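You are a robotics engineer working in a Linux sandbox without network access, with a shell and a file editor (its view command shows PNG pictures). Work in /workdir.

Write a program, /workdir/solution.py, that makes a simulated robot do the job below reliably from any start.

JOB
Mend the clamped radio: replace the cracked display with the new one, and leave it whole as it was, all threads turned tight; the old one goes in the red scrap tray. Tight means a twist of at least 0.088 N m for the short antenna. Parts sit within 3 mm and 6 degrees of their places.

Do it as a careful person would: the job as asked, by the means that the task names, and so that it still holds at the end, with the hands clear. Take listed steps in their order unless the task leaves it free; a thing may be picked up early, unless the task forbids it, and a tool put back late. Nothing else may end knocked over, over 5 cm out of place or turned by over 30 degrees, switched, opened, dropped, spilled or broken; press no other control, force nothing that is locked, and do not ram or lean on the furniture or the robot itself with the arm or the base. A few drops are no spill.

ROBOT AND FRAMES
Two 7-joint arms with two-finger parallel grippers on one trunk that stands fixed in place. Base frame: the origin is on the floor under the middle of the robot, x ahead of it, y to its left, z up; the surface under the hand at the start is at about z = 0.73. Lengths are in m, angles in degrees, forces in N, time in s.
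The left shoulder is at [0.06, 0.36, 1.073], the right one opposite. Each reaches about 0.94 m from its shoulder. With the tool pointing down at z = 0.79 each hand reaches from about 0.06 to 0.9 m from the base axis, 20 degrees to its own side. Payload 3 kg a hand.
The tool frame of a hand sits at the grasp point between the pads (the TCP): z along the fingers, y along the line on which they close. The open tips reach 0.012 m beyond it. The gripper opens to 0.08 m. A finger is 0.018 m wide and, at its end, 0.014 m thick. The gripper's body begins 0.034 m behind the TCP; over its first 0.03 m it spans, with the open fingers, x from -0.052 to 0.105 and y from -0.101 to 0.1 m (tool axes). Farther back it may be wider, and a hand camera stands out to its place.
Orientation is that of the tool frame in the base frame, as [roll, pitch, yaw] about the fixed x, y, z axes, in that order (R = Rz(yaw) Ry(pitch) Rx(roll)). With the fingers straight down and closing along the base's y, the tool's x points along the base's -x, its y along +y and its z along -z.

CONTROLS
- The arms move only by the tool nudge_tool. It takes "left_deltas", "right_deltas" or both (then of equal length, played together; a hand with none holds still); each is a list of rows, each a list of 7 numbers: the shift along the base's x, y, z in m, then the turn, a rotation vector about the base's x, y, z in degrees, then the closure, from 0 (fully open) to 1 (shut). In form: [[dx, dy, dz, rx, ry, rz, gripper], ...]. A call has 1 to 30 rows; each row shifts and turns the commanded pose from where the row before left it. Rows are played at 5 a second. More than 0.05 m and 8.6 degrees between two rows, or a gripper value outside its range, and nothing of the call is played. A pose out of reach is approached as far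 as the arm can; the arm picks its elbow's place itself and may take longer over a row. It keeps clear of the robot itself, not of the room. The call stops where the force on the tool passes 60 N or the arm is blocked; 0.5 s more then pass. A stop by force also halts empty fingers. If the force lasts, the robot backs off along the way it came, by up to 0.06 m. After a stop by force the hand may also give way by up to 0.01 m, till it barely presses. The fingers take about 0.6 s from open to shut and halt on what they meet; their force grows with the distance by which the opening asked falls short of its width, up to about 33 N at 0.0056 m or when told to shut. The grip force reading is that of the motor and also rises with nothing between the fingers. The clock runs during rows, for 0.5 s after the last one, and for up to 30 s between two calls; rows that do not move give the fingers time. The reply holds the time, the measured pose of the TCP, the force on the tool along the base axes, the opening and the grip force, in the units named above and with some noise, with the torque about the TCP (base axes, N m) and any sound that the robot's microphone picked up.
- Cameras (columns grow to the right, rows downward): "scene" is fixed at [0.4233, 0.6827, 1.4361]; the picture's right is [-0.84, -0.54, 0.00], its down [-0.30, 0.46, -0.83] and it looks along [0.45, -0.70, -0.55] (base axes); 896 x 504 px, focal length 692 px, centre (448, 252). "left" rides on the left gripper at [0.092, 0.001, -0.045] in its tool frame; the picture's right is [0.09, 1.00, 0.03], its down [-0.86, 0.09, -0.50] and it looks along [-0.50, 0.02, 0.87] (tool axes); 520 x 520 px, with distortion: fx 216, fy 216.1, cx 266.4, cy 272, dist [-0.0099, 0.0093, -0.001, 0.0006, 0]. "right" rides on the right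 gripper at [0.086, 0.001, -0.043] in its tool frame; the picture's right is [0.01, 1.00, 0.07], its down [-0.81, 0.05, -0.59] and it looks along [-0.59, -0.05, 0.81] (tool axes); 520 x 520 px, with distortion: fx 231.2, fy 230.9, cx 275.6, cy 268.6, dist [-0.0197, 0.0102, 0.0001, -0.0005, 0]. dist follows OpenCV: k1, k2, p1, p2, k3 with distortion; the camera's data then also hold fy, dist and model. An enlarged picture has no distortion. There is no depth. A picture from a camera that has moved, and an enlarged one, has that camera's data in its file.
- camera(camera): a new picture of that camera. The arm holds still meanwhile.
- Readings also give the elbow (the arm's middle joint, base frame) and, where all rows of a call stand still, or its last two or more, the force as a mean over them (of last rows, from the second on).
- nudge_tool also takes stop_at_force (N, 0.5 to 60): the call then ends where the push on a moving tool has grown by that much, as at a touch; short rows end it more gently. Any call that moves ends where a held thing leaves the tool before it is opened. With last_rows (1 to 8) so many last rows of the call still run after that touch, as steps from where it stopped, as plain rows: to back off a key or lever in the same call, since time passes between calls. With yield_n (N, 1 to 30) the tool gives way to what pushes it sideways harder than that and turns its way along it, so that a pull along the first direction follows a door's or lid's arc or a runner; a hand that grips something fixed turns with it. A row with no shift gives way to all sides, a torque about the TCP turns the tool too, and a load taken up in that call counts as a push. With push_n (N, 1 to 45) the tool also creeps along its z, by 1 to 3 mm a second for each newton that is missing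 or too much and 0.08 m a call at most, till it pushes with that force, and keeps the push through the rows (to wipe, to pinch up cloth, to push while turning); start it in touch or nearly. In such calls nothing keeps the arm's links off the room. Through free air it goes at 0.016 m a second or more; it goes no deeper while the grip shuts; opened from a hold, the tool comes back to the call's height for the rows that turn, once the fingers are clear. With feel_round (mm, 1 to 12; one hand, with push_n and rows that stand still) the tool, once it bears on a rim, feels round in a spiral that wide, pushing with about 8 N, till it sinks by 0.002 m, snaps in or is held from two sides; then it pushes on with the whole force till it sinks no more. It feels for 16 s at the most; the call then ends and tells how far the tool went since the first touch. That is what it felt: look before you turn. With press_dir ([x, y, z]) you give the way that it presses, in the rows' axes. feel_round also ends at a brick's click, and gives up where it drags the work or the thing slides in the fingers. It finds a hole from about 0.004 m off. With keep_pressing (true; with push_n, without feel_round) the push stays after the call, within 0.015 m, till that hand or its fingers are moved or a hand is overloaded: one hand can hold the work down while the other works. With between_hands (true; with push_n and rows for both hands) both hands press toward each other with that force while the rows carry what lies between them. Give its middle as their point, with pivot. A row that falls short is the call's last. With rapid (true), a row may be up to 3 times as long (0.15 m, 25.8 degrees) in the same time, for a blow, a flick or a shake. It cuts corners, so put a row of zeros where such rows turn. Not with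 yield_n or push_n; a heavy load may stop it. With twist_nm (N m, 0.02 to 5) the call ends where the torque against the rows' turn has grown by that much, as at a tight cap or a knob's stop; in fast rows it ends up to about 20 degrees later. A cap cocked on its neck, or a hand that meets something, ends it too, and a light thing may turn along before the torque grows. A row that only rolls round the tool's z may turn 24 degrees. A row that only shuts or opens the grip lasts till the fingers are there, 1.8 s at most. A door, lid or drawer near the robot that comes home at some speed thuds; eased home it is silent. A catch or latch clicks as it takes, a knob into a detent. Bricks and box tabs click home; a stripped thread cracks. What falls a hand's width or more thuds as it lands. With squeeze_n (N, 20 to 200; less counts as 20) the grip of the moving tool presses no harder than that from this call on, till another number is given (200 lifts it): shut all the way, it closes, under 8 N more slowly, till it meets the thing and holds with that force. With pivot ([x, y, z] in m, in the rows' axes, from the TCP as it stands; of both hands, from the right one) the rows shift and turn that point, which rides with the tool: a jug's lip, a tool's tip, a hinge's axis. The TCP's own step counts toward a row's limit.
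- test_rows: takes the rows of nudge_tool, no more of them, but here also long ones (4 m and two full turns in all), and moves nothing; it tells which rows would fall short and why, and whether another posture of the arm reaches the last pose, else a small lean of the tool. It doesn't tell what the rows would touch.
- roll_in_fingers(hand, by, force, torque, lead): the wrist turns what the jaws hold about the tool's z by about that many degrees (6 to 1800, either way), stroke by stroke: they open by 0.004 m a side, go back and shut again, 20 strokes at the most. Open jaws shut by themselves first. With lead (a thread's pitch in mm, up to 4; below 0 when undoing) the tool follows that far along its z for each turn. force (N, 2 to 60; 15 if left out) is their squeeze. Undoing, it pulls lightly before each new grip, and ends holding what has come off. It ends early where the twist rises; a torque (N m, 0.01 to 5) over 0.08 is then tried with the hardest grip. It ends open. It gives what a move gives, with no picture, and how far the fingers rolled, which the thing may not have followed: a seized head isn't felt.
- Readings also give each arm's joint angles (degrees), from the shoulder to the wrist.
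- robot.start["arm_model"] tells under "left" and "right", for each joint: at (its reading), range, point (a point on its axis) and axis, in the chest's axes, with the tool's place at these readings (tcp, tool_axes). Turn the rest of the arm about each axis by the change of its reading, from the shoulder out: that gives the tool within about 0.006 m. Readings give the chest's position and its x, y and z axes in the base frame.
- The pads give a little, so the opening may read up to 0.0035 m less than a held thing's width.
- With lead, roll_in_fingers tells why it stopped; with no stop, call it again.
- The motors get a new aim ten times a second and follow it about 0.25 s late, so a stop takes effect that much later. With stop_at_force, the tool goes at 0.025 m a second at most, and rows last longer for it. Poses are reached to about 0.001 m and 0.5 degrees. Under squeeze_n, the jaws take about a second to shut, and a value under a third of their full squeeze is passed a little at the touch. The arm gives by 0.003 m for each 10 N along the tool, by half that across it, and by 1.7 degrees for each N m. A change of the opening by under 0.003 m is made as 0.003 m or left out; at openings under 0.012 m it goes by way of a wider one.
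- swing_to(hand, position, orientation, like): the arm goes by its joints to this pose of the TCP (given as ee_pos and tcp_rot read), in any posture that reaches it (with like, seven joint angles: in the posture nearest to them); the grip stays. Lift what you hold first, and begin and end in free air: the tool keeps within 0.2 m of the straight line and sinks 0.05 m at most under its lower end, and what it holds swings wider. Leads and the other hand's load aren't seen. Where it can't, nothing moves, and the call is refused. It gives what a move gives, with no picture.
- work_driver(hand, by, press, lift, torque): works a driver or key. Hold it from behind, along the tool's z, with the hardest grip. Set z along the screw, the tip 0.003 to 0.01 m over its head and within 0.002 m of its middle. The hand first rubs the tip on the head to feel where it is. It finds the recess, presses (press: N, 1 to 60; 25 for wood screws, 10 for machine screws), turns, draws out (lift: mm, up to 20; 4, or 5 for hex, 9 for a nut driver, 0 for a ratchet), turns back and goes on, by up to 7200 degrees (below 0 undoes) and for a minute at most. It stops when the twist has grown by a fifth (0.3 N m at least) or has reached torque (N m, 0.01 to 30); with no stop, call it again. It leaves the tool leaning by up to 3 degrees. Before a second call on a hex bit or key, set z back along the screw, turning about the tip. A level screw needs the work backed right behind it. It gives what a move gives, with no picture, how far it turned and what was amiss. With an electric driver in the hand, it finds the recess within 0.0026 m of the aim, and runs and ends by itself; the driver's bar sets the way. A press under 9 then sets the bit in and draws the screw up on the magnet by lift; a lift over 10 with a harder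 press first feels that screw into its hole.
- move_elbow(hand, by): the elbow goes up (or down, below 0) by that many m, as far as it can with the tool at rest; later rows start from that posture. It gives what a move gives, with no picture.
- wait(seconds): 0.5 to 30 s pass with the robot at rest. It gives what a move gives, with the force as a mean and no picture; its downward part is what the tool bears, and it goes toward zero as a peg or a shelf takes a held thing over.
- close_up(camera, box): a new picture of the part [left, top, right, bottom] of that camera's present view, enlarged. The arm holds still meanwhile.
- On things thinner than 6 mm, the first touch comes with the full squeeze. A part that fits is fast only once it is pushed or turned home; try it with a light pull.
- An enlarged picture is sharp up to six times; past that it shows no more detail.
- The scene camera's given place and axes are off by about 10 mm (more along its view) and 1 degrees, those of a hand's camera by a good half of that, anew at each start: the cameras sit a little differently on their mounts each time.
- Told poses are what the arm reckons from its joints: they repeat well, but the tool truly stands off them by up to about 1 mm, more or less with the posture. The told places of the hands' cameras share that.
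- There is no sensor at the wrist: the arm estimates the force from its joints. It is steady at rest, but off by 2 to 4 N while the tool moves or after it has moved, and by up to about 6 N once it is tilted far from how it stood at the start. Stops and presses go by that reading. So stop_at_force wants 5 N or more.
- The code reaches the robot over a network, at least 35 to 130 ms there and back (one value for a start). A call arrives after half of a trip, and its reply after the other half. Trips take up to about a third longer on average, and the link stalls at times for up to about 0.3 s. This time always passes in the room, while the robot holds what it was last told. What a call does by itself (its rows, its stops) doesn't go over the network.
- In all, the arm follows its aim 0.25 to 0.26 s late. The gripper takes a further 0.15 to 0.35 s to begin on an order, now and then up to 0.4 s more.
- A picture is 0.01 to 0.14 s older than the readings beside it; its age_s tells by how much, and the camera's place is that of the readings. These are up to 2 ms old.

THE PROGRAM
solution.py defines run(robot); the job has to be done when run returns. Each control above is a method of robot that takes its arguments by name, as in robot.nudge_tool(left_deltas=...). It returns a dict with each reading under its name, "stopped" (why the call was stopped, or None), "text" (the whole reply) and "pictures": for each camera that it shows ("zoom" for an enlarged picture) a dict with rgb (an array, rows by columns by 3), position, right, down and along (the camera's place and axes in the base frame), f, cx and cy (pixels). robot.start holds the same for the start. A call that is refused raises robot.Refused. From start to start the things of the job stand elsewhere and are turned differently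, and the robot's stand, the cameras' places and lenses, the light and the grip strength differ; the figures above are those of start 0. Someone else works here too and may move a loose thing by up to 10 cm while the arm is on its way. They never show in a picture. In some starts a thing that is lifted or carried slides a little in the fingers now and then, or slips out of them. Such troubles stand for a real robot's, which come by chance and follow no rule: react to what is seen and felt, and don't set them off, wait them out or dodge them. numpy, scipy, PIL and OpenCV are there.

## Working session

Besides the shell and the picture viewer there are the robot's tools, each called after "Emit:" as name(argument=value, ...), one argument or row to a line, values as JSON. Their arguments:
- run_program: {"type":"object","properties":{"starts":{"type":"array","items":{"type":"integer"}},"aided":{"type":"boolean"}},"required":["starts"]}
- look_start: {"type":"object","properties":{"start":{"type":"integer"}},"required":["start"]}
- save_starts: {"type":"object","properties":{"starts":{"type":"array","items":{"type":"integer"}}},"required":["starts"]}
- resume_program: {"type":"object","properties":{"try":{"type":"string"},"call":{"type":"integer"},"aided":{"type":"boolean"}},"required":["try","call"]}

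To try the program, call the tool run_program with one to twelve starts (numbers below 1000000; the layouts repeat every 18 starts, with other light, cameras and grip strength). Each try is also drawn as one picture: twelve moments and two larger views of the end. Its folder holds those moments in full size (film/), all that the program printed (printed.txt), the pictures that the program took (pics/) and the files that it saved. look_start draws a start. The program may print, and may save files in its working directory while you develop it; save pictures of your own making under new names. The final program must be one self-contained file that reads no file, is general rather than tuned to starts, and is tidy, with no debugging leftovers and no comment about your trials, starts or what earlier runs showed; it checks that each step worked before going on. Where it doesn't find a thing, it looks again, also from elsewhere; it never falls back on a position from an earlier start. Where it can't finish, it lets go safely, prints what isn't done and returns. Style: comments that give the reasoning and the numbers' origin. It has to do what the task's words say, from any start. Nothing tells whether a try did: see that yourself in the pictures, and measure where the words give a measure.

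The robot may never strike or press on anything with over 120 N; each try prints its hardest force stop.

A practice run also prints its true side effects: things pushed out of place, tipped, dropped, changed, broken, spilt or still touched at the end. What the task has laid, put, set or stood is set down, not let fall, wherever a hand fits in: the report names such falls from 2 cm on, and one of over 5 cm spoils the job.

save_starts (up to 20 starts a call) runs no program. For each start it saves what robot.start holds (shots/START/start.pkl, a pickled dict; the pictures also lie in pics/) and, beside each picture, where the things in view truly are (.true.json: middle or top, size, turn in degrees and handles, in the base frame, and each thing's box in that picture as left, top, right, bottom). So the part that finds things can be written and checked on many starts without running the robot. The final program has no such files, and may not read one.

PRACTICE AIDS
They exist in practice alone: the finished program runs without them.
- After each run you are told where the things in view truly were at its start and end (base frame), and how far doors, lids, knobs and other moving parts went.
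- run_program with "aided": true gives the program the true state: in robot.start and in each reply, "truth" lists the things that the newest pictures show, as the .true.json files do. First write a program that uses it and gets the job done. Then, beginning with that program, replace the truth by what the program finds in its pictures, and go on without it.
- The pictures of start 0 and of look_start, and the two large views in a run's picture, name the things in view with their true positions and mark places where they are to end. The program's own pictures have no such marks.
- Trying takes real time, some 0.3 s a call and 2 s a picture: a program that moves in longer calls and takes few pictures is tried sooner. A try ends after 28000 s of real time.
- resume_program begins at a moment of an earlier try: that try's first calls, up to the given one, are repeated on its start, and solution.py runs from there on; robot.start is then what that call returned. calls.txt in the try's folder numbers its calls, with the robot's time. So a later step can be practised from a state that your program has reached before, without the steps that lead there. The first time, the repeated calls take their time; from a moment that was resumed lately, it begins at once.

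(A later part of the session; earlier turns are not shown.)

```bash
cd /workdir && cat src/a_geometry.py src/b_fit.py
```

```text
"""Mend the clamped radio: strip it, swap its display and build it up again."""
import itertools

import cv2
import numpy as np
from scipy import ndimage
from scipy.spatial import ConvexHull, cKDTree
from scipy.spatial.transform import Rotation

X, Y, Z = np.eye(3)
TABLE = 0.72  # the table's rough height; its true one is found with the radio
HIGH = TABLE + 0.4  # the antenna and the leaflet stand under 0.3 m tall
TRAY_FLOOR = 0.004  # over the table
CLOCK = [0]  # DEV
def log(*a): print(f"{CLOCK[0]:6.1f}", *[np.round(x, 4) if isinstance(x, np.ndarray) and abs(x).max() < 1.2 else np.round(x, 1) if isinstance(x, np.ndarray) else x for x in a])  # DEV
np.set_printoptions(suppress=True)  # DEV
import pickle  # DEV
def pack(x): return {"VIEW": {**vars(x), "channels": {}, "rgb": cv2.imencode(".jpg", x.rgb, [1, 97, cv2.IMWRITE_JPEG_SAMPLING_FACTOR, cv2.IMWRITE_JPEG_SAMPLING_FACTOR_444])[1], "usable": cv2.imencode(".png", x.usable)[1]}} if isinstance(x, View) else [pack(y) for y in x] if isinstance(x, (list, tuple)) else x  # DEV
def keep(tag, x): pickle.dump((tag, CLOCK[0], pack(x)), open("keep.pkl", "ab")); return x  # DEV


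class Failed(Exception):
    """A step did not work, also after trying again."""


# ---------------------------------------------------------------------------
# Poses (4 x 4 matrices; metres and degrees)
# ---------------------------------------------------------------------------

def pose(place=(0, 0, 0), turn=(0, 0, 0)):
    """A pose from a place and a rotation vector."""
    T = np.eye(4)
    T[:3, :3] = cv2.Rodrigues(np.radians(np.asarray(turn, float)))[0]
    T[:3, 3] = place
    return T


def inv(T):
    out = np.eye(4)
    out[:3, :3] = T[:3, :3].T
    out[:3, 3] = -T[:3, :3].T @ T[:3, 3]
    return out


def apply(T, points):
    return np.asarray(points) @ T[:3, :3].T + T[:3, 3]


def shifted(T, by):
    return pose(by) @ T


def at_height(T, z):
    return shifted(T, (z - T[2, 3]) * Z)


def turn_between(A, B):
    """The rotation vector, in base axes, that turns A into B."""
    return Rotation.from_matrix(B[:3, :3] @ A[:3, :3].T).as_rotvec(degrees=True)


def apart(A, B):
    """Distance and angle between two poses."""
    return np.linalg.norm(A[:3, 3] - B[:3, 3]), np.linalg.norm(turn_between(A, B))


def heading(vector):
    return np.degrees(np.arctan2(vector[1], vector[0]))


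def wrap(angle):
    return (angle + 180) % 360 - 180


def grid(*axes):
    return np.stack(np.meshgrid(*axes, indexing="ij"), -1).reshape(-1, len(axes))


def span(half, step):
    count = int(round(half / step))
    return np.arange(-count, count + 1) * step


def tool_pose(place, yaw=0.0, tilt=0.0):
    """Fingers down with the camera looking toward yaw; tilt swings them that way too."""
    return pose(place, yaw * Z) @ pose(turn=(180 - tilt) * Y)


# ---------------------------------------------------------------------------
# Pictures
# ---------------------------------------------------------------------------

class View:
    """A picture with its camera: T has the picture's right, down and along as axes."""

    def __init__(self, picture, correction=np.eye(4)):
        self.rgb = np.asarray(picture["rgb"], np.uint8)
        axes = np.column_stack([picture[k] for k in ("right", "down", "along")])
        told = pose(picture["position"])
        told[:3, :3] = Rotation.from_matrix(axes).as_matrix()
        self.T = told @ correction
        self.f = np.array([picture["f"], picture.get("fy", picture["f"])], float)
        # The camera's data count from the picture's corner, arrays from a pixel's middle.
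        self.centre = np.array([picture["cx"], picture["cy"]]) - 0.5
        self.dist = picture.get("dist")
        self.size = np.array(self.rgb.shape[1::-1])
        self.usable = np.zeros(self.rgb.shape[:2], np.uint8)
        self.usable[3:-3, 3:-3] = 1
        self.channels = {}

    def channel(self, name):
        """An image that is higher, by some tenths, on things of this colour ("any": all three)."""
        if name not in self.channels:
            rgb = cv2.GaussianBlur(self.rgb.astype(np.float32), (0, 0), 0.8)
            (r, g, b), grey = cv2.split(rgb), rgb.mean(2)
            if name == "any":
                image = np.sqrt(rgb / 255)
            elif name in ("dark", "light"):
                image = np.sqrt(grey / 255) * (1 if name == "light" else -1)
            else:
                excess = {"red": r - g, "green": g - r, "blue": b - r}
                image = 0.5 * excess[name] / (grey + 30)  # the 30 keeps the grain of black quiet
            self.channels[name] = image
        return self.channels[name]

    def hide(self, points, margin=0.001):
        """Leave out what lies behind a convex body given by its corners."""
        hull = cv2.convexHull(np.round(self.project(points)).astype(np.int32))
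        cv2.fillConvexPoly(self.usable, hull, 0)
        width = 1 + 2 * int(np.ceil(margin * self.scale_at(np.mean(points, 0))))
        cv2.polylines(self.usable, [hull], True, 0, width)

    def project(self, points):
        local = apply(inv(self.T), points)
        xy = local[..., :2] / np.maximum(local[..., 2:], 1e-3)
        if self.dist is not None:
            k1, k2, p1, p2, k3 = self.dist
            x, y = xy[..., 0], xy[..., 1]
            r2 = np.minimum(x * x + y * y, 4.0)  # the polynomial holds inside the picture only
            gain = 1 + r2 * (k1 + r2 * (k2 + r2 * k3))
            xy = np.stack([x * gain + 2 * p1 * x * y + p2 * (r2 + 2 * x * x),
                           y * gain + 2 * p2 * x * y + p1 * (r2 + 2 * y * y)], -1)
        return np.clip(xy * self.f + self.centre, -1e4, 1e4)

    def rays(self, pixels):
        xy = (np.asarray(pixels, float).reshape(-1, 2) - self.centre) / self.f
        if self.dist is not None:
            xy = cv2.undistortPoints(xy[:, None], np.eye(3), np.array(self.dist, float))[:, 0]
        rays = np.column_stack([xy, np.ones(len(xy))]) @ self.T[:3, :3].T
        return rays / np.linalg.norm(rays, axis=1, keepdims=True)

    def on_level(self, pixels, z):
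        """Where the rays through these pixels meet the height z."""
        rays = self.rays(pixels)
        return self.T[:3, 3] + rays * ((z - self.T[2, 3]) / np.minimum(rays[:, 2:], -1e-3))

    def scale_at(self, point):
        """Pixels per metre at a point."""
        return self.f[0] / max(apply(inv(self.T), point)[2], 0.02)


def sample(image, pixels, outside=0.0):
    """An image's values at pixels of any array shape, interpolated."""
    flat = np.asarray(pixels, np.float32).reshape(-1, 2)
    count = len(flat)
    width = min(max(count, 1), 4096)  # remap takes no more than 32767 a side
    flat = np.pad(flat, ((0, -max(count, 1) % width + (count == 0)), (0, 0)))
    values = cv2.remap(image, flat.reshape(-1, width, 2), None, cv2.INTER_LINEAR,
                       borderValue=(outside,) * 3)
    return values.reshape(-1, *image.shape[2:])[:count].reshape(np.shape(pixels)[:-1] + image.shape[2:])


# ---------------------------------------------------------------------------
# Fitting a model's edges to pictures
# ---------------------------------------------------------------------------

class Shape:
    """Convex solids, seen by their silhouettes, and flat marks, seen by their borders."""

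    def __init__(self):
        self.points = np.zeros((0, 3))
        self.solids = []
        self.marks = []

    def add(self, points):
        first = len(self.points)
        self.points = np.vstack([self.points, points])
        return np.arange(first, len(self.points))

    def solid(self, points, colour):
        """With no colour the solid only hides the others."""
        self.solids.append((self.add(points), colour))

    def mark(self, points, colour, closed=True):
        """The corners run anticlockwise as seen from outside; two make a lone edge."""
        self.marks.append((self.add(points), colour, closed))

    def join(self, other, T):
        index = self.add(apply(T, other.points))
        self.solids += [(index[i], colour) for i, colour in other.solids]
        self.marks += [(index[i], colour, closed) for i, colour, closed in other.marks]

    @property
    def size(self):
        return np.ptp(self.points, axis=0)

    @property
    def middle(self):
        return (self.points.min(0) + self.points.max(0)) / 2


def within(hull, pixels):
    """Which pixels lie inside a convex polygon that runs anticlockwise in the picture."""
    sides = np.roll(hull, -1, 0) - hull
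    away = pixels[:, None] - hull
    return (sides[:, 0] * away[..., 1] - sides[:, 1] * away[..., 0] <= 0).all(1)


def fall_off(image, pixels, step):
    return sample(image, pixels - step, np.nan) - sample(image, pixels + step, np.nan)


class Outline:
    """Samples along the edges of a placed shape that one view should show."""

    def __init__(self, view, shape, points, spacing):
        pixels = view.project(points).astype(np.float32)
        hulls = [i[cv2.convexHull(pixels[i], clockwise=True, returnPoints=False)[:, 0]]
                 for i, _ in shape.solids]
        paths = [(np.append(hull, hull[0]), colour, n)
                 for n, (hull, (_, colour)) in enumerate(zip(hulls, shape.solids)) if colour]
        for i, colour, closed in shape.marks:
            normal = np.cross(points[i[1]] - points[i[0]], points[i[-1]] - points[i[1]])
            sight = view.T[:3, 3] - points[i[0]]
            if normal @ sight >= 0.15 * np.linalg.norm(normal) * np.linalg.norm(sight):
                paths.append((np.append(i, i[0]) if closed else i, colour, None))
        self.view = view
        self.scale = view.scale_at(points.mean(0))
        self.unseen = 0
        rows, self.colours = [np.zeros((0, 8))], sorted({colour for _, colour, _ in paths})
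        for path, colour, own in paths:
            steps = np.diff(pixels[path], axis=0)
            lengths = np.linalg.norm(steps, axis=1) + 1e-6
            ends = np.cumsum(lengths)
            count = int(np.clip(ends[-1] / (spacing * self.scale), 4, 400))
            along = (np.arange(count) + 0.5) * ends[-1] / count
            k = np.searchsorted(ends, along)
            share = 1 - (ends[k] - along) / lengths[k]
            at = pixels[path[k]] + share[:, None] * steps[k]
            outward = np.column_stack([-steps[k, 1], steps[k, 0]]) / lengths[k, None]
            keep = sample(view.usable, at) > 0
            self.unseen += min(count - keep.sum(), 40)
            if own is not None:
                for n, hull in enumerate(hulls):
                    if n != own:
                        keep &= ~within(pixels[hull], at + 2 * outward)
            rows.append(np.column_stack([path[k], path[k + 1], share, at, outward,
                                         np.full(count, self.colours.index(colour))])[keep])
        rows = np.vstack(rows)
        self.first, self.second = rows[:, 0].astype(int), rows[:, 1].astype(int)
        self.share, self.outward, self.colour = rows[:, 2:3], rows[:, 5:7], rows[:, 7]

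    def __len__(self):
        return len(self.first)

    def points(self, corners):
        return corners[self.first] * (1 - self.share) + corners[self.second] * self.share

    def contrast(self, pixels, step, breadth=0):
        """How much each sample's colour falls off from step pixels inside to as many outside.

        pixels has the shape (..., samples, 2); breadth averages along the edge.
        """
        out = np.zeros(pixels.shape[:-1], np.float32)
        for n, colour in enumerate(self.colours):
            mine, image = self.colour == n, self.view.channel(colour)
            across, along = self.outward[mine], self.outward[mine, ::-1] * (1, -1)
            at = np.array([pixels[..., mine, :] + 2 * k * along for k in range(-breadth, breadth + 1)])
            drop = fall_off(image, at, step * across).mean(0)
            if colour == "any":  # clutter changes as much along the edge as across it
                stray = fall_off(image, at, step * along).mean(0)
                drop = np.linalg.norm(drop, axis=-1) - np.linalg.norm(stray, axis=-1)
            out[..., mine] = drop
        return np.nan_to_num(out)

    def nearest_edges(self, corners, reach):
        """The best edge across each sample, and whether it is a clear one."""
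        at = self.view.project(self.points(corners))
        half = max(3, int(reach * self.scale))
        offsets = np.arange(-half - 1, half + 2)
        across = at + offsets[:, None, None] * self.outward
        drop = self.contrast(across, 1.25, 1) * sample(self.view.usable, across)
        nearness = 1 - 0.5 * (offsets[1:-1, None] / half) ** 2
        best = 1 + np.argmax(drop[1:-1] * nearness, axis=0)
        before, peak, after = (drop[best + n, np.arange(len(at))] for n in (-1, 0, 1))
        fine = np.clip(0.5 * (after - before) / np.maximum(2 * peak - before - after, 1e-6), -1, 1)
        clear = (peak > 0.025) & (peak >= before) & (peak >= after)  # grain gives up to 0.015
        return at + (offsets[best] + fine)[:, None] * self.outward, clear


def score_shifts(views, shape, points, shifts, slack):
    """How well the shape, moved by each shift, shows in the views: 0 not at all, 1 fully.

    Its colour has to fall off from slack inside each edge to slack outside of it.
    """
    total, count = np.zeros(len(shifts)), 0
    for view in views:
        outline = Outline(view, shape, points, 0.002 + 1.5 * slack)
        count += len(outline) + outline.unseen / 2  # a scrap of outline matches too easily
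        if len(outline):
            at = view.project(outline.points(points) + shifts[:, None])
            drop = outline.contrast(at, max(1.5, slack * outline.scale))
            total += np.tanh(drop / 0.12).sum(1)
    return total / max(count, 12)


def fit(scenes, start, spread, reaches):
    """Least-squares fit of parameters to edges, searched in ever narrower bands.

    Each scene is (view, shape, place), where place(parameters) gives the shape's
    points in the base frame. spread is how far each parameter may lie from start.
    Returns the parameters and the share of the samples that lie on an edge.
    """
    start, spread = np.asarray(start, float), np.asarray(spread, float)
    x, support = np.zeros(len(start)), 0.0
    for reach in reaches:
        matches, clear = [], []
        for view, shape, place in scenes:
            corners = place(start + x * spread)
            outline = Outline(view, shape, corners, 0.001)
            if len(outline):
                edges, good = outline.nearest_edges(corners, reach)
                matches.append((outline, place, edges))
                clear.append(good)
        if sum(map(len, clear)) < 10:
            return start, 0.0
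        clear = np.concatenate(clear)

        def misfit(x):
            return np.concatenate([
                ((o.view.project(o.points(place(start + x * spread))) - edges) * o.outward).sum(1) / o.scale
                for o, place, edges in matches])

        error = misfit(x)
        slopes = np.column_stack([(misfit(x + 0.01 * e) - error) / 0.01 for e in np.eye(len(x))])
        step = np.zeros(len(x))
        for width in reach * np.array([0.6, 0.4, 0.25, 0.25, 0.25]):
            # An edge is good to about 0.15 mm; far ones belong to something else.
            weight = clear / (1 + ((error + slopes @ step) / width) ** 2) ** 2 / 0.00015 ** 2
            step = np.linalg.solve(slopes.T * weight @ slopes + np.eye(len(x)),
                                   -slopes.T @ (weight * error) - x)
        x = x + step
        support = np.mean(clear & (np.abs(error + slopes @ step) < 0.6 * reach))
    return start + x * spread, support


def refine(views, shape, T, slop, reaches, stretches=np.zeros((0, 3))):
    """Fit a shape's pose, and its scale along the given stretches.

    slop is how far T may be off: three shifts and three turns about the shape's middle.
    Returns the support, the pose and the scale.
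    """
    moves, middle = np.diag(slop)[np.nonzero(slop)], apply(T, shape.middle)

    def placed(x):
        move = x[:len(moves)] @ moves
        return pose(middle + move[:3], move[3:]) @ shifted(T, -middle), 1 + x[len(moves):] @ stretches

    def points(x):
        T, scale = placed(x)
        return apply(T, shape.points * scale)

    count = len(moves) + len(stretches)
    x, support = fit([(view, shape, points) for view in views], np.zeros(count), np.ones(count), reaches)
    return (support, *placed(x))


def search(views, shape, turns, places, slack, count=1):
    """The best (score, pose) pairs, 3 cm apart or more, of all these turns at all these places."""
    scores = np.zeros((len(turns), len(places)))
    # An outline changes little within 0.1 m, so places are scored tile by tile.
    tiles = np.floor((places - places.min(0)) / 0.1) @ (1, 100, 10000)
    for tile in np.unique(tiles):
        mine = tiles == tile
        middle = places[mine].mean(0)
        for n, T in enumerate(turns):
            scores[n, mine] = score_shifts(views, shape, apply(T, shape.points) + middle,
                                           places[mine] - middle, slack)
    found = []
    while len(found) < count and scores.max() > -1:
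        n, k = np.unravel_index(scores.argmax(), scores.shape)
        found.append((scores[n, k], shifted(turns[n], places[k])))
        scores[:, np.linalg.norm(places - places[k], axis=1) < 0.03] = -1
    return found


def narrow(views, shape, T, step, level=True):
    """Home in on a pose that is good to about step, with ever finer searches."""
    radius = np.ptp(apply(T, shape.points)[:, :2], axis=0).max() / 2
    while step > 0.0015:
        step /= 2
        middle, steps = apply(T, shape.middle), span(2 * step, step)
        turns = [pose(turn=np.degrees(s / radius) * Z) @ shifted(T, -middle) for s in steps]
        (_, T), = search(views, shape, turns, middle + grid(steps, steps, [0] if level else steps), step)
    return T


def best(results):
    """Of tuples that begin with a score, the one with the highest."""
    return max(results, key=lambda result: result[0])
```

```bash
cd /workdir && cat src/c_models.py src/d_table.py
```

```text
# ---------------------------------------------------------------------------
# Models. Their measures are in mm, read off enlarged pictures.
# ---------------------------------------------------------------------------

def box(xs, ys, zs):
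    return grid(xs, ys, zs) / 1000


def turned(profile, count=24):
    """The corners of a round body about z, from (radius, z) pairs."""
    angles = np.arange(count) * 2 * np.pi / count
    return np.array([(r * np.cos(a), r * np.sin(a), z) for r, z in profile for a in angles]) / 1000


def panel(x, half_width, bottom, top):
    """A rectangle on a part's front (x below 0) or back."""
    corners = [(x, -half_width, bottom), (x, half_width, bottom), (x, half_width, top), (x, -half_width, top)]
    return np.array(corners[::1 if x > 0 else -1]) / 1000


def solid_shape(points, colour):
    shape = Shape()
    shape.solid(points, colour)
    return shape


# A part's frame has its origin in the middle of its foot, x to the back and z up.
# The radio's own frame lies under it on the table.

def housing_shape():
    shape = solid_shape(box((-19.2, 19.2), (-29, 29), (0, 119)), "dark")
    shape.solid(box((-19.4, 19.4), (-30, 30), (119, 120)), "dark")
    shape.mark(turned([(3.5, 120.9)], 12) + (-0.0116, 0.0087, 0), "red")  # lamp
    shape.mark(panel(-19.4, 11, 108.5, 116.5), "light")  # label
    return shape


def display_shape():
    shape = solid_shape(box((-4.8, 4.8), (-21, 21), (0, 40)), "any")  # mirrors the table
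    shape.mark(panel(-5.4, 19, 7.9, 37.6), "green")  # screen
    shape.mark(panel(5.2, 17.1, 6.6, 34.4), "green")  # circuit board
    shape.mark(panel(5.4, 6.8, 2.4, 14.5), "red")  # contact tab
    return shape


def radio_parts():
    """Each part's shape and its place in the radio."""
    antenna = turned([(8.2, 0), (7.8, 16), (6, 82.6), (2.6, 86.3)])
    channel = turned([(7, 0), (7, 18.7), (6.2, 20)])
    volume = turned([(8.9, 0), (8.9, 15.2), (7.8, 17)])
    return {"antenna": (solid_shape(antenna, "dark"), (6.8, 20.2, 154)),
            "volume knob": (solid_shape(volume, "dark"), (6.8, -20.7, 154)),
            "channel knob": (solid_shape(channel, "any"), (6.8, -1.8, 154)),
            "housing": (housing_shape(), (0, 0, 34)),
            "cracked display": (display_shape(), (-6.8, 0, 104.5))}


def clamp_shape():
    shape = solid_shape(box((-42, 42), (-56.3, 56.3), (0, 10)), "blue")
    shape.solid(box((-28, 30), (-42, 42), (10, 30)), None)  # jaws
    return shape


def chassis_shape():
    """The room that the clamp and the stripped radio take up."""
    shape = clamp_shape()
    shape.solid(box((-12, 12), (-76, 76), (0, 10)), None)  # lugs
    shape.solid(box((30, 58), (-10, 10), (10, 32)), None)  # screw
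    shape.solid(box((-18, 18), (-28, 28), (30, 150)), None)
    shape.solid(box((2, 12), (-25, 25), (150, 166)), None)  # shafts
    return shape


def radio_shape():
    """What shows of the whole radio in its clamp."""
    shape = clamp_shape()
    for name, (part, place) in radio_parts().items():
        if name != "cracked display":
            shape.join(part, pose(np.array(place) / 1000))
    return shape


def tray_shape():
    corners = np.vstack([box((-45, 45), (-45, 45), (0, 22)), box((-40, 40), (-50, 50), (0, 22))])
    return solid_shape(corners, "red")


def leaflet_shape():
    """The leaning sheet; its origin is in the middle of its lower edge."""
    return solid_shape(np.vstack([box([0], (-208, 208), [0]), box([140], (-208, 208), [268])]), "any")


def on_finger(points, gap, sign):
    """Tool-frame places of points whose y counts outward from a pad's face."""
    return (points + gap / 2 * Y) * (1, sign, 1)


def pad_shape(gap):
    """Four straight edges of each black pad: tip, seam on the side, seam at the heel, heel."""
    ends = np.array([(6.8, 1.6, 11.6), (6.8, 8.0, 11.6), (9.05, 9.38, 6.8), (9.05, 9.38, -5.1),
                     (8.0, 7.98, -5.68), (-6.0, 7.98, -5.68), (-8.57, 7.3, -5.22), (-8.57, 1.7, -5.22)])
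    shape = Shape()
    for sign in (-1, 1):
        for edge in on_finger(ends / 1000, gap, sign)[::-sign].reshape(-1, 2, 3):
            shape.mark(edge, "dark", closed=False)
    return shape


def finger_bodies(gap):
    """Convex hulls of each finger's tip and of its slanting shank."""
    tip = box((-9.2, 9.2), (0, 14.5), (-7, 12))
    shank = np.vstack([box((-9.5, 9.5), (7, 17), [-5]), box((-11, 11), (17, 34), [-35])])
    return [on_finger(body, gap, sign) for body in (tip, shank) for sign in (-1, 1)]


def mount_correction(told, shots):
    """How a camera is off its told pose in the tool, from (view, gap) shots of its own pads.

    The pads at two openings are a target of known size right at the TCP.
    """
    shifts = grid(span(0.012, 0.001), span(0.012, 0.001), span(0.024, 0.001)) @ told[:3, :3].T
    scenes, score = [], 0
    for view, gap in shots:
        view.T, shape = told, pad_shape(gap)
        score = score + score_shifts([view], shape, shape.points, shifts, 0.001)
        scenes.append((view, shape, lambda x, points=shape.points: apply(pose(x[:3], x[3:]), points)))
    x, support = fit(scenes, [*shifts[score.argmax()], 0, 0, 0], [0.005] * 3 + [1.5] * 3,
                     (0.0015, 0.001, 0.0005, 0.0003))
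    return inv(told) @ inv(pose(x[:3], x[3:])) @ told, support


# ---------------------------------------------------------------------------
# The table: where it is bare and what stands on it
# ---------------------------------------------------------------------------

def plain_regions(view):
    """Labels for the parts of a picture that edges close in; 0 on the edges."""
    tone = cv2.GaussianBlur(view.channel("any"), (0, 0), 0.8)
    slope = np.linalg.norm(np.gradient(tone, axis=(0, 1)), axis=(0, 3))
    # Soft shadows stay under this slope; the opening shuts small leaks in an edge.
    plain = ndimage.binary_opening((slope < 0.012) & (view.usable > 0), iterations=2)
    labels = ndimage.label(plain)[0]
    return ndimage.maximum_filter(labels, 3).astype(np.float32)


class Table:
    """A map of the table top within the arms' reach, from views all round."""

    CELL = 0.005
    XS, YS = np.arange(0.2, 1.15, CELL), span(0.65, CELL)

    def __init__(self, views, radio_foot):
        self.cells = grid(self.XS, self.YS, [radio_foot[2]]).reshape(len(self.XS), len(self.YS), 3)
        ring = radio_foot + turned([(100, 0), (130, 0)])
        shows_table, shows_nothing = [], []
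        for view in views:
            labels = plain_regions(view)
            areas = np.bincount(labels.astype(int).ravel())
            around = np.bincount(sample(labels, np.round(view.project(ring))).astype(int), minlength=2)
            shows_table.append(np.uint8(labels == 1 + around[1:].argmax()) * around[1:].any())
            shows_nothing.append(np.uint8((labels > 0) & (areas[labels.astype(int)] > 5000)))
        self.bare_in = sum(sample(mask, view.project(self.cells)) for view, mask in zip(views, shows_table))
        self.bare = self.bare_in > 0
        self.top = np.zeros(self.bare.shape, np.uint8)
        patches = ndimage.label(ndimage.binary_opening(self.bare_in > 1, iterations=2))[0]
        largest = patches == 1 + np.bincount(patches.ravel(), minlength=2)[1:].argmax()
        if not largest.any():
            raise Failed("the table was not seen")
        cv2.fillConvexPoly(self.top, cv2.convexHull(np.argwhere(largest)[:, ::-1].astype(np.int32)), 1)
        self.top = self.top > 0

        # A covered cell may be built over up to where some view looks through to a plain ground.
        self.inner = ndimage.binary_erosion(self.top, iterations=2)
        column = self.cells[::2, ::2][(self.inner & ~self.bare)[::2, ::2]]
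        # The next table may be some 4 cm higher.
        rim = ndimage.binary_dilation(self.top, iterations=6) & ~ndimage.binary_dilation(self.top, iterations=2)
        self.clutter = self.cells[::2, ::2][rim[::2, ::2]] + 0.04 * Z
        for _ in range(15):
            column = column + 0.01 * Z
            for view, mask in zip(views, shows_nothing):
                column = column[sample(mask, view.project(column)) == 0]
            self.clutter = np.vstack([self.clutter, column])

    def is_bare(self, points):
        return sample(np.uint8(self.bare), (points - self.cells[0, 0])[..., 1::-1] / self.CELL) > 0

    def suspects(self):
        """Cells on the table that few views show bare: there a thing may stand."""
        covered = self.bare_in < 0.6 * ndimage.maximum_filter(self.bare_in, 15)
        return self.cells[ndimage.binary_dilation((covered | ~self.bare) & self.inner)]
```

```bash
cd /workdir && cat src/e_hand.py src/f_bench.py
```

```text
# ---------------------------------------------------------------------------
# An arm with its gripper and camera
# ---------------------------------------------------------------------------

class Lost(Exception):
    """A thing is not where it was believed to be: it has slipped, or was moved."""

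    def __init__(self, thing, hand):
        super().__init__(thing.name)
        self.thing, self.near = thing, hand.T[:3, 3]


class Hand:
    # The gripper's stated span, split into its bar, the box on its back, the camera
    # and the flange (tool frame, mm).
    BODY = [box((-32, 32), (-101, 101), (-100, -34)), box((-52, 0), (-40, 40), (-100, -34)),
            box((0, 108), (-35, 35), (-120, -32)), box((-70, 60), (-70, 70), (-160, -100))]

    def __init__(self, robot, side):
        self.robot, self.side = robot, side
        model = robot.start["arm_model"][side]
        self.shoulder = np.add(robot.start["chest position"], model["point"][0])
        self.mid_roll = np.mean(model["range"][6])
        self.rest = tool_pose(self.shoulder * (0, 1.15, 0) + (0.36, 0, HIGH), tilt=20)
        self.closure = 0.0
        self.load = None  # the part held
        self.hold = None  # its pose in the tool frame
        self.mount = None  # correction of the camera's told pose
        self.eye = None  # the camera's true pose in the tool frame
        self.lens = None  # a whole view, for its lens data
        self.read(robot.start)

    def read(self, reply):
        own = {k[len(self.side) + 1:]: v for k, v in reply.items() if k.startswith(self.side)}
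        if "ee_pos" in own:
            turn = Rotation.from_euler("xyz", own["tcp_rot"], degrees=True).as_rotvec(degrees=True)
            self.T, self.gap = pose(own["ee_pos"], turn), own["finger_gap"]
            self.force = np.array(own.get("mean force", own["wrist_force"]))
        CLOCK[0] = reply.get("time_s", CLOCK[0])  # DEV
        if reply.get("heard") or (reply.get("stopped") and "as was asked" not in reply["stopped"]): log("!!", reply.get("heard"), str(reply.get("stopped"))[:90], self.T[:3, 3])  # DEV
        # Nothing that is handled here is thinner than 9 mm.
        if self.load and (self.gap < 0.005 or "left the tool" in (reply.get("stopped") or "")):
            part, self.load = self.load, None
            raise Lost(part, self)
        return reply

    # -- Moving

    def coordinates(self, T):
        """Place, lean from straight down, and the yaw on the branch that the last joint allows."""
        axis = np.cross(-Z, T[:3, 2])
        lean = axis / (np.linalg.norm(axis) + 1e-12) * np.degrees(np.arccos(min(1, -T[2, 2])))
        middle = heading(T[:3, 3] - self.shoulder) + self.mid_roll
        roll = wrap(heading(-(pose(turn=-lean) @ T)[:3, 0]) - middle)
        return np.array([*T[:3, 3], *lean[:2], middle + roll, roll])

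    def way(self, poses, step, degrees):
        """Poses through the given ones, at most step and degrees apart."""
        out = [poses[0]]
        for A, B in zip(poses, poses[1:]):
            a, b = self.coordinates(A), self.coordinates(B)
            d = b - a
            count = max(np.linalg.norm(d[:3]) / step, (np.linalg.norm(d[3:5]) + abs(d[5])) / degrees)
            out += [pose(c[:3], (*c[3:5], 0)) @ tool_pose((0, 0, 0), c[5])
                    for c in np.linspace(a, b, int(count) + 2)[1:]]
        return out

    def rows(self, poses, step=0.04, degrees=8):
        way = self.way([self.T, *poses], step, degrees)
        return [[*(B - A)[:3, 3], *turn_between(A, B)] for A, B in zip(way, way[1:])]

    def deltas(self, rows):
        return {self.side + "_deltas": [[*map(float, row), float(self.closure)] for row in rows]}

    def play(self, rows, **options):
        """Play any number of rows; tells whether they were stopped."""
        return any(self.read(self.robot.nudge_tool(**self.deltas(rows[n:n + 30]), **options))["stopped"]
                   for n in range(0, len(rows), 30))

    def move(self, *poses):
        if self.play(self.rows(poses) + [np.zeros(6)]):
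            raise Failed(f"the {self.side} hand was stopped on its way")

    def align(self, T):
        """A move ends up to 1 mm off, but the reading is good to 0.1 mm: correct by it."""
        for _ in range(4):
            distance, angle = apart(self.T, T)
            if distance < 0.00025 and angle < 0.2:
                break
            self.move(T)

    def shift(self, by, step=0.02, **options):
        """Go straight on from the commanded pose; tells whether the hand was stopped."""
        count = int(np.linalg.norm(by) / step) + 1
        return self.play([[*(by / count), 0, 0, 0]] * count, **options)

    def lower(self, z, force=6, step=0.002):
        """Go down to z, or until something bears the hand; tells whether something does.

        The force estimate wanders in motion, so only a second stop at one height counts.
        """
        last = np.inf
        for _ in range(8):
            if not self.shift((z - self.T[2, 3]) * Z, step, stop_at_force=force):
                return False
            if last - self.T[2, 3] < 0.001:
                break
            last = self.T[2, 3]
        return True

    # -- Gripping

    def open(self, gap):
        self.load, self.closure = None, max(0, 1 - gap / 0.08)
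        if abs(self.gap - min(gap, 0.08)) > 0.003:
            self.play(np.zeros((2, 6)))

    def close(self, part, grip):
        """Shut the fingers on a part; grip is the tool's pose in the part's frame."""
        self.closure, width = 1.0, part.width(grip)
        self.play(np.zeros((3, 6)), squeeze_n=part.squeeze)
        log("close", part.name, self.gap, round(width, 4), self.force)  # DEV
        if not width - 0.004 < self.gap < width + 0.003:
            raise Lost(part, self)
        self.load, self.hold, part.T = part, inv(grip), None

    # -- Where it can go

    def wrist(self, T):
        """The last two wrist joints' places, by the arm model's link lengths."""
        last = T[:3, 3] - 0.207 * T[:3, 2]
        back = self.shoulder - last
        back += Z * np.sqrt(max(0, 0.72 ** 2 - back @ back))  # a bent elbow points up
        back -= T[:3, 2] * (back @ T[:3, 2])
        return last, last + 0.088 * back / np.linalg.norm(back)

    def stretch(self, T):
        """1 with the arm straight: upper arm and forearm measure 0.72 m."""
        return np.linalg.norm(self.wrist(T)[1] - self.shoulder) / 0.72

    def may_reach(self, T):
        return 0.3 < self.stretch(T) < 0.99 and abs(self.coordinates(T)[6]) < 158

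    def reaches(self, poses):
        reply = self.robot.test_rows(**self.deltas(self.rows(poses, 0.5, 90)))
        if "every row is in reach" not in reply["text"]: log("short:", reply["text"][:150])  # DEV
        return "every row is in reach" in reply["text"]

    def room(self, T, gap, cloud, load=()):
        """The distance from the hand at T, with a load's points, to the nearest of a cloud."""
        local = apply(inv(T), cloud[np.linalg.norm(cloud - T[:3, 3], axis=1) < 0.2])
        distances = [np.linalg.norm(cloud - joint, axis=1).min() - 0.085 for joint in self.wrist(T)]
        for body in [*self.BODY, *finger_bodies(gap), *load]:
            outside = local - np.clip(local, body.min(0), body.max(0))
            distances.append(np.linalg.norm(outside, axis=1).min(initial=1))
        return min(distances)

    def lowest(self, T):
        """The height of the hand's lowest point, fingers aside."""
        return min(apply(T, np.vstack(self.BODY))[:, 2].min(), *(p[2] - 0.085 for p in self.wrist(T)))

    # -- Seeing

    def calibrate(self):
        """Find out how the camera sits; the black pads need a light ground behind them."""
        for tilt in (20, 40, 0):
            self.move(tool_pose(self.rest[:3, 3], tilt=tilt))
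            self.mount = np.eye(4)
            self.lens = self.look()
            self.eye = inv(self.T) @ self.lens.T
            shots = []
            for gap, groups in ((0.016, [slice(0, 2)]), (0.08, [slice(0, 1), slice(1, 2)])):
                self.open(gap)
                for tips in groups:
                    points = apply(self.T, np.vstack(finger_bodies(gap)[tips]))
                    shots.append((View(self.enlarged(points, 0.015)), self.gap))
            mount, support = mount_correction(self.eye, shots)
            log("mount", self.side, mount[:3, 3] * 1000, round(support, 2))  # DEV
            if support > 0.6:
                self.mount, self.eye = mount, self.eye @ mount
                return
        raise Failed(f"the {self.side} camera does not see its fingers")

    def view(self, picture):
        view = View(picture, self.mount)
        for body in finger_bodies(self.gap):
            view.hide(apply(self.T, body))
        return view

    def look(self):
        return self.view(self.read(self.robot.camera(camera=self.side))["pictures"][self.side])

    def sees(self, point):
        self.lens.T = self.T @ self.eye
        return sample(self.lens.usable, self.lens.project([point]))[0] > 0

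    def enlarged(self, points, margin):
        self.lens.T = self.T @ self.eye
        pixels, size = self.lens.project(points), self.lens.size
        half = np.ptp(pixels, axis=0).max() / 2 + margin * self.lens.scale_at(np.mean(points, 0))
        half = np.clip(half, size.min() / 12, size.min() / 2)  # sharp up to six times
        centre = np.clip((pixels.min(0) + pixels.max(0)) / 2, half, size - half)
        frame = [int(v) for v in (*(centre - half), *(centre + half))]
        return self.read(self.robot.close_up(camera=self.side, box=frame))["pictures"]["zoom"]

    def zoom(self, points, margin=0.01):
        return self.view(self.enlarged(points, margin))

    def measure(self, part, hold):
        """How a part that is expected at hold lies in the tool frame; None if it isn't seen.

        Between the pads it can only slide in their plane and swing about the line of closing.
        """
        view = self.zoom(apply(self.T @ hold, part.shape.points))
        view.T, slop = self.eye, (0.002, 0.0003, 0.002, 0.3, 2, 0 if part.round else 0.5)
        keep("hold", (part.name, part.shape.points, hold, view))  # DEV
        (_, slid), = search([view], part.shape, [pose(turn=a * Y) @ hold for a in span(24, 3)],
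                            grid(span(0.009, 0.0015), [0], span(0.015, 0.0015)), 0.001)
        support, T, _ = best(refine([view], part.shape, T, slop, (0.002, 0.001, 0.0005)) for T in (hold, slid))
        log("hold", part.name, round(support, 2), (T - hold)[:3, 3] * 1000, turn_between(hold, T))  # DEV
        return T if support > 0.35 else None


# ---------------------------------------------------------------------------
# The things on the bench
# ---------------------------------------------------------------------------

class Thing:
    """A shape at the pose T, which is None while it is held or lost."""

    def __init__(self, name, shape, T=None):
        self.name, self.shape, self.T = name, shape, T
        # Points all over its surface, for keeping clear of it.
        patches = []
        for index, _ in shape.solids:
            for a, b, c in shape.points[index][ConvexHull(shape.points[index], qhull_options="QJ").simplices]:
                steps = np.linspace(0, 1, 2 + int(np.ptp([a, b, c], axis=0).max() / 0.01))
                u, v = grid(steps, steps).T
                patches.append((a + np.outer(u, b - a) + np.outer(v, c - a))[u + v < 1.001])
        skin = np.vstack(patches)
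        self.skin = skin[np.unique(np.round(skin / 0.005), axis=0, return_index=True)[1]]

    @property
    def points(self):
        return apply(self.T, self.shape.points)

    @property
    def middle(self):
        return apply(self.T, self.shape.middle)

    def resting(self, T, z):
        """T, raised or lowered until the thing rests at the height z."""
        return shifted(T, (z - apply(T, self.shape.points)[:, 2].min()) * Z)

    def turns(self, rough):
        """The ways in which it can rest, centred over the origin."""
        return [pose(turn=yaw * Z) for yaw in range(0, 180, 10)]


class Part(Thing):
    """A part of the radio: home is its pose there, grip the tool's pose on it for fitting."""

    def __init__(self, name, shape, home, grip, squeeze):
        super().__init__(name, shape, home)
        self.home, self.grip, self.squeeze = home, grip, squeeze
        self.round = abs(shape.size[0] - shape.size[1]) < 0.001

    def turns(self, rough):
        """Roughly, a part looks the same from both ends."""
        faces = [0 * Y, 90 * Y] if self.round else [0 * Y, 90 * Y, 90 * X, -90 * Y, -90 * X, 180 * X]
        turns = [pose(turn=yaw * Z) @ pose(turn=face) for face in faces[:3 if rough else 6]
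                 for yaw in range(0, 180 if rough else 360, 10 if self.round else 20)
                 if not self.round or face.any() or not yaw]
        return [self.resting(shifted(T, -apply(T, self.shape.middle)), 0) for T in turns]

    def on_radio(self):
        return self.T is not None and np.linalg.norm((self.T - self.home)[:3, 3] / (1, 1, 30)) < 0.005

    def width(self, grip):
        return np.ptp(apply(inv(grip), self.shape.points)[:, 1])

    def opening(self, grip):
        return min(0.08, self.width(grip) + 0.016)


class Bench:
    """Knows where things are, and takes the hands there without touching anything."""

    # Place, yaw and tilt of the left hand for views of the table from all sides it can reach.
    STATIONS = [((0.45, 0.25), -15, 0), ((0.72, 0.25), -70, 0), ((0.68, 0.02), -20, -15),
                ((0.5, 0), 0, 0), ((0.47, -0.22), 20, 0)]

    def __init__(self, robot):
        self.left, self.right = Hand(robot, "left"), Hand(robot, "right")
        self.things = []
        self.radio = None  # the pose of its frame, on the table
        self.level = None  # the table's height
        self.table = None
        self.tours = 0

    def add(self, thing):
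        self.things.append(thing)
        return thing

    def known(self, *but):
        """Points on all the things whose places are known."""
        return np.vstack([apply(t.T, t.skin) for t in self.things if t.T is not None and t not in but])

    def unexplained(self, points, margin):
        return points[cKDTree(self.known()[:, :2]).query(points[:, :2])[0] > margin]

    def obstacles(self, *but):
        return np.vstack([self.table.clutter, self.known(*but)])

    # -- Getting about

    def engage(self, hand):
        """One hand works at a time, while the other rests at its side."""
        for other in (self.right, self.left):
            if other is not hand and apart(other.T, other.rest)[0] > 0.02:
                self.travel(other, other.rest)
        if hand and hand.mount is None:
            self.travel(hand, hand.rest)
            hand.calibrate()

    def path(self, hand, A, B, load=()):
        """Up, across and down from A to B, no higher than leaves 2 cm of room."""
        z = min(A[2, 3], B[2, 3]) if self.table else HIGH
        while True:
            across = [at_height(T, max(z, T[2, 3])) for T in (A, B)]
            if z >= HIGH:
                return [*across, B]
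            cloud = self.obstacles()
            if all(hand.room(T, hand.gap, cloud, load) > 0.02 for T in hand.way(across, 0.025, 12)):
                return [*across, B]
            z += 0.02

    def travel(self, hand, T):
        load = [apply(hand.hold, hand.load.shape.points)] if hand.load else []
        up, across, down = self.path(hand, hand.T, T, load)
        # A move cuts its corners, so they are given twice.
        hand.move(up, up, across, across, down)

    def tour(self):
        """Stop the left hand at each station; each tour sees things from a little elsewhere."""
        self.engage(self.left)
        self.left.open(0.08)
        aside = 0.02 * (self.tours // 2 % 3) * np.array([-1, 1, 0])
        self.tours += 1
        for place, yaw, tilt in self.STATIONS[::1 if self.tours % 2 else -1]:
            self.travel(self.left, tool_pose(aside + (*place, HIGH), yaw, tilt))
            yield self.left

    def survey(self):
        return keep("survey", [hand.look() for hand in self.tour()])  # DEV
        return [hand.look() for hand in self.tour()]

    # -- Finding things

    def find_radio(self):
        """Find the radio, which faces the robot; returns its scale and the survey's views."""
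        shape = radio_shape()
        stretches = 0.04 * np.array([(1, 1, 0), (0, 0, 1)])
        places = grid(np.arange(0.35, 0.95, 0.015), span(0.42, 0.015), TABLE + span(0.1, 0.02))
        for _ in range(3):
            views = self.survey()
            guesses = search(views, shape, [pose(turn=yaw * Z) for yaw in (-30, 0, 30)], places, 0.011, 5)
            support, T, scale = best(
                refine(views, shape, narrow(views, shape, T, 0.02, level=False),
                       (0.005, 0.005, 0.005, 0, 0, 5), (0.005, 0.003, 0.002), stretches)
                for _, T in guesses)
            log("radio", round(support, 2), T[:3, 3], scale)  # DEV
            if support < 0.4:
                continue
            shape.points *= scale
            top = apply(T, shape.size[2] * Z)
            close = []
            for yaw in heading(T[:3, 0]) + np.array([40, -35, -100]):
                self.left.move(tool_pose(top + 0.04 * Z, yaw) @ pose(0.05 * X))
                close.append(self.left.zoom([top - 0.11 * Z], 0.075))
            support, self.radio, rest = refine(close, shape, T, (0.003, 0.003, 0.003, 0, 0, 2),
                                               (0.003, 0.0015, 0.001), stretches)
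            log("radio", round(support, 2), self.radio[:3, 3], round(heading(self.radio[:3, 0]), 1), scale * rest)  # DEV
            if support > 0.35:
                self.level = self.radio[2, 3]
                return scale * rest, views
            shape = radio_shape()
        raise Failed("the radio was not found")

    def find_leaflet(self, views):
        shape = leaflet_shape()
        turns = [pose(turn=(heading(self.radio[:3, 0]) + yaw) * Z) for yaw in span(30, 6)]
        # Its lower edge has bare table in front of it and none behind.
        places = self.table.cells[::2, ::2][self.table.top[::2, ::2]]
        strips = box((-25, 10, 50), span(200, 20), [0])
        weights = np.where(strips[:, 0] < 0, 1, -1)
        scores = np.array([self.table.is_bare(places[:, None] + apply(T, strips)) @ weights for T in turns])
        likely = places[scores.max(0) > 0.7 * scores.max()]
        (_, T), = search(views, shape, turns, likely, 0.012)
        support, T, scale = refine(views, shape, narrow(views, shape, T, 0.015), (0.01, 0.01, 0, 0, 0, 5),
                                   (0.02, 0.01, 0.005, 0.004), 0.1 * np.eye(3))
        log("leaflet", round(support, 2), T[:3, 3], scale)  # DEV
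        if support > 0.35:  # else it stays in the table's map, as an unknown thing
            shape.points *= scale
            self.add(Thing("leaflet", shape, T))

    def identify(self, thing, views, guess):
        """How well, and in which pose, close views show the thing near a guess."""
        if len(views) < 2:
            return 0, guess
        near = (*apply(guess, thing.shape.middle)[:2], self.level) + grid(*[span(0.018, 0.003)] * 2, [0])
        (_, T), = search(views, thing.shape, thing.turns(rough=False), near, 0.002)
        _, T, _ = refine(views, thing.shape, narrow(views, thing.shape, T, 0.004),
                         (0.002, 0.002, 0, 0, 0, 5), (0.002, 0.0015))
        # The views disagree by a millimetre or so, which each is allowed to make up for.
        slop = (0.001, 0.001, 0, 0, 0, 1)
        support = np.mean([refine([view], thing.shape, T, slop, (0.002, 0.001))[0] for view in views])
        log("  candidate", thing.name, round(support, 2), len(views), T[:3, 3], T[:3, 2], round(heading(T[:3, 1]) - 90))  # DEV
        return support, T

    def guesses(self, thing, views, near, earlier):
        """Poses at which whole views suggest the thing.

        First come those that match best, lie near a point, and cover what was bare earlier.
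        """
        def promise(result):
            middle = apply(result[1], thing.shape.middle)
            covers = 0 if self.table.is_bare(middle) else 0.4 if earlier.is_bare(middle) else 0.2
            return result[0] + covers - 0.6 * np.linalg.norm((middle - near)[:2])

        places = self.unexplained(self.table.suspects(), 0.006)
        found = search(views, thing.shape, thing.turns(rough=True), places, 0.003, 25)
        return [T for _, T in sorted(found, key=promise, reverse=True)]

    def locate(self, thing, near, views=None):
        """Search the whole table for a thing, and bring the map of the table up to date."""
        thing.T, earlier = None, self.table
        for count in (4, 8, 12):
            views = views or self.survey()
            self.table = Table(views, (*self.radio[:2, 3], self.level))
            guesses = self.guesses(thing, views, near, earlier)[:count]
            if isinstance(thing, Part):
                support, T = self.inspect(thing, guesses)
            else:
                support, T, scale = best(refine(views, thing.shape, T, (0.005, 0.005, 0, 0, 0, 8),
                                                (0.008, 0.004), 0.06 * np.eye(3)[:2]) for T in guesses)
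            log("locate", thing.name, round(support, 2), T[:3, 3])  # DEV
            if support > 0.45:
                thing.T = T
                # Contact shadows make known things look 2 cm wider in the map.
                self.table.clutter = self.unexplained(self.table.clutter, 0.025)
                return
            views = None
        raise Failed(f"the {thing.name} was not found")

    def inspect(self, part, guesses):
        """Parts are too small for whole views: enlarge each guess from several stations."""
        close = [[] for _ in guesses]
        for hand in self.tour():
            for T, views in zip(guesses, close):
                point = apply(T, part.shape.middle)
                sight = np.linspace(point, (hand.T @ hand.eye)[:3, 3], 50)[3:]
                if hand.sees(point) and cKDTree(self.known()).query(sight)[0].min() > 0.012:
                    views.append(hand.zoom([point], part.shape.size.max() / 2 + 0.025))
        keep("inspect", (part.name, part.shape.points, guesses, close, self.level))  # DEV
        return best(self.identify(part, views, T) for T, views in zip(guesses, close))

    def still_there(self, hand, thing):
        """Look once more from close by, and take the place seen if it is the one expected."""
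        view = hand.zoom(thing.points)
        if hand.load:
            view.hide(apply(hand.T @ hand.hold, hand.load.shape.points))
        keep("still", (thing.name, thing.shape.points, thing.T, view))  # DEV
        small = isinstance(thing, Part)
        spin = 0 if small and thing.round and thing.T[2, 2] ** 2 > 0.5 else 3
        support, T, _ = refine([view], thing.shape, thing.T, (0.002, 0.002, 0, 0, 0, spin),
                               (0.003, 0.0015, 0.001) if small else (0.01, 0.008))
        log("still", thing.name, round(support, 2), (T - thing.T)[:3, 3] * 1000, round(apart(T, thing.T)[1], 1))  # DEV
        if support > 0.45:
            thing.T = T
        return support > 0.45
```

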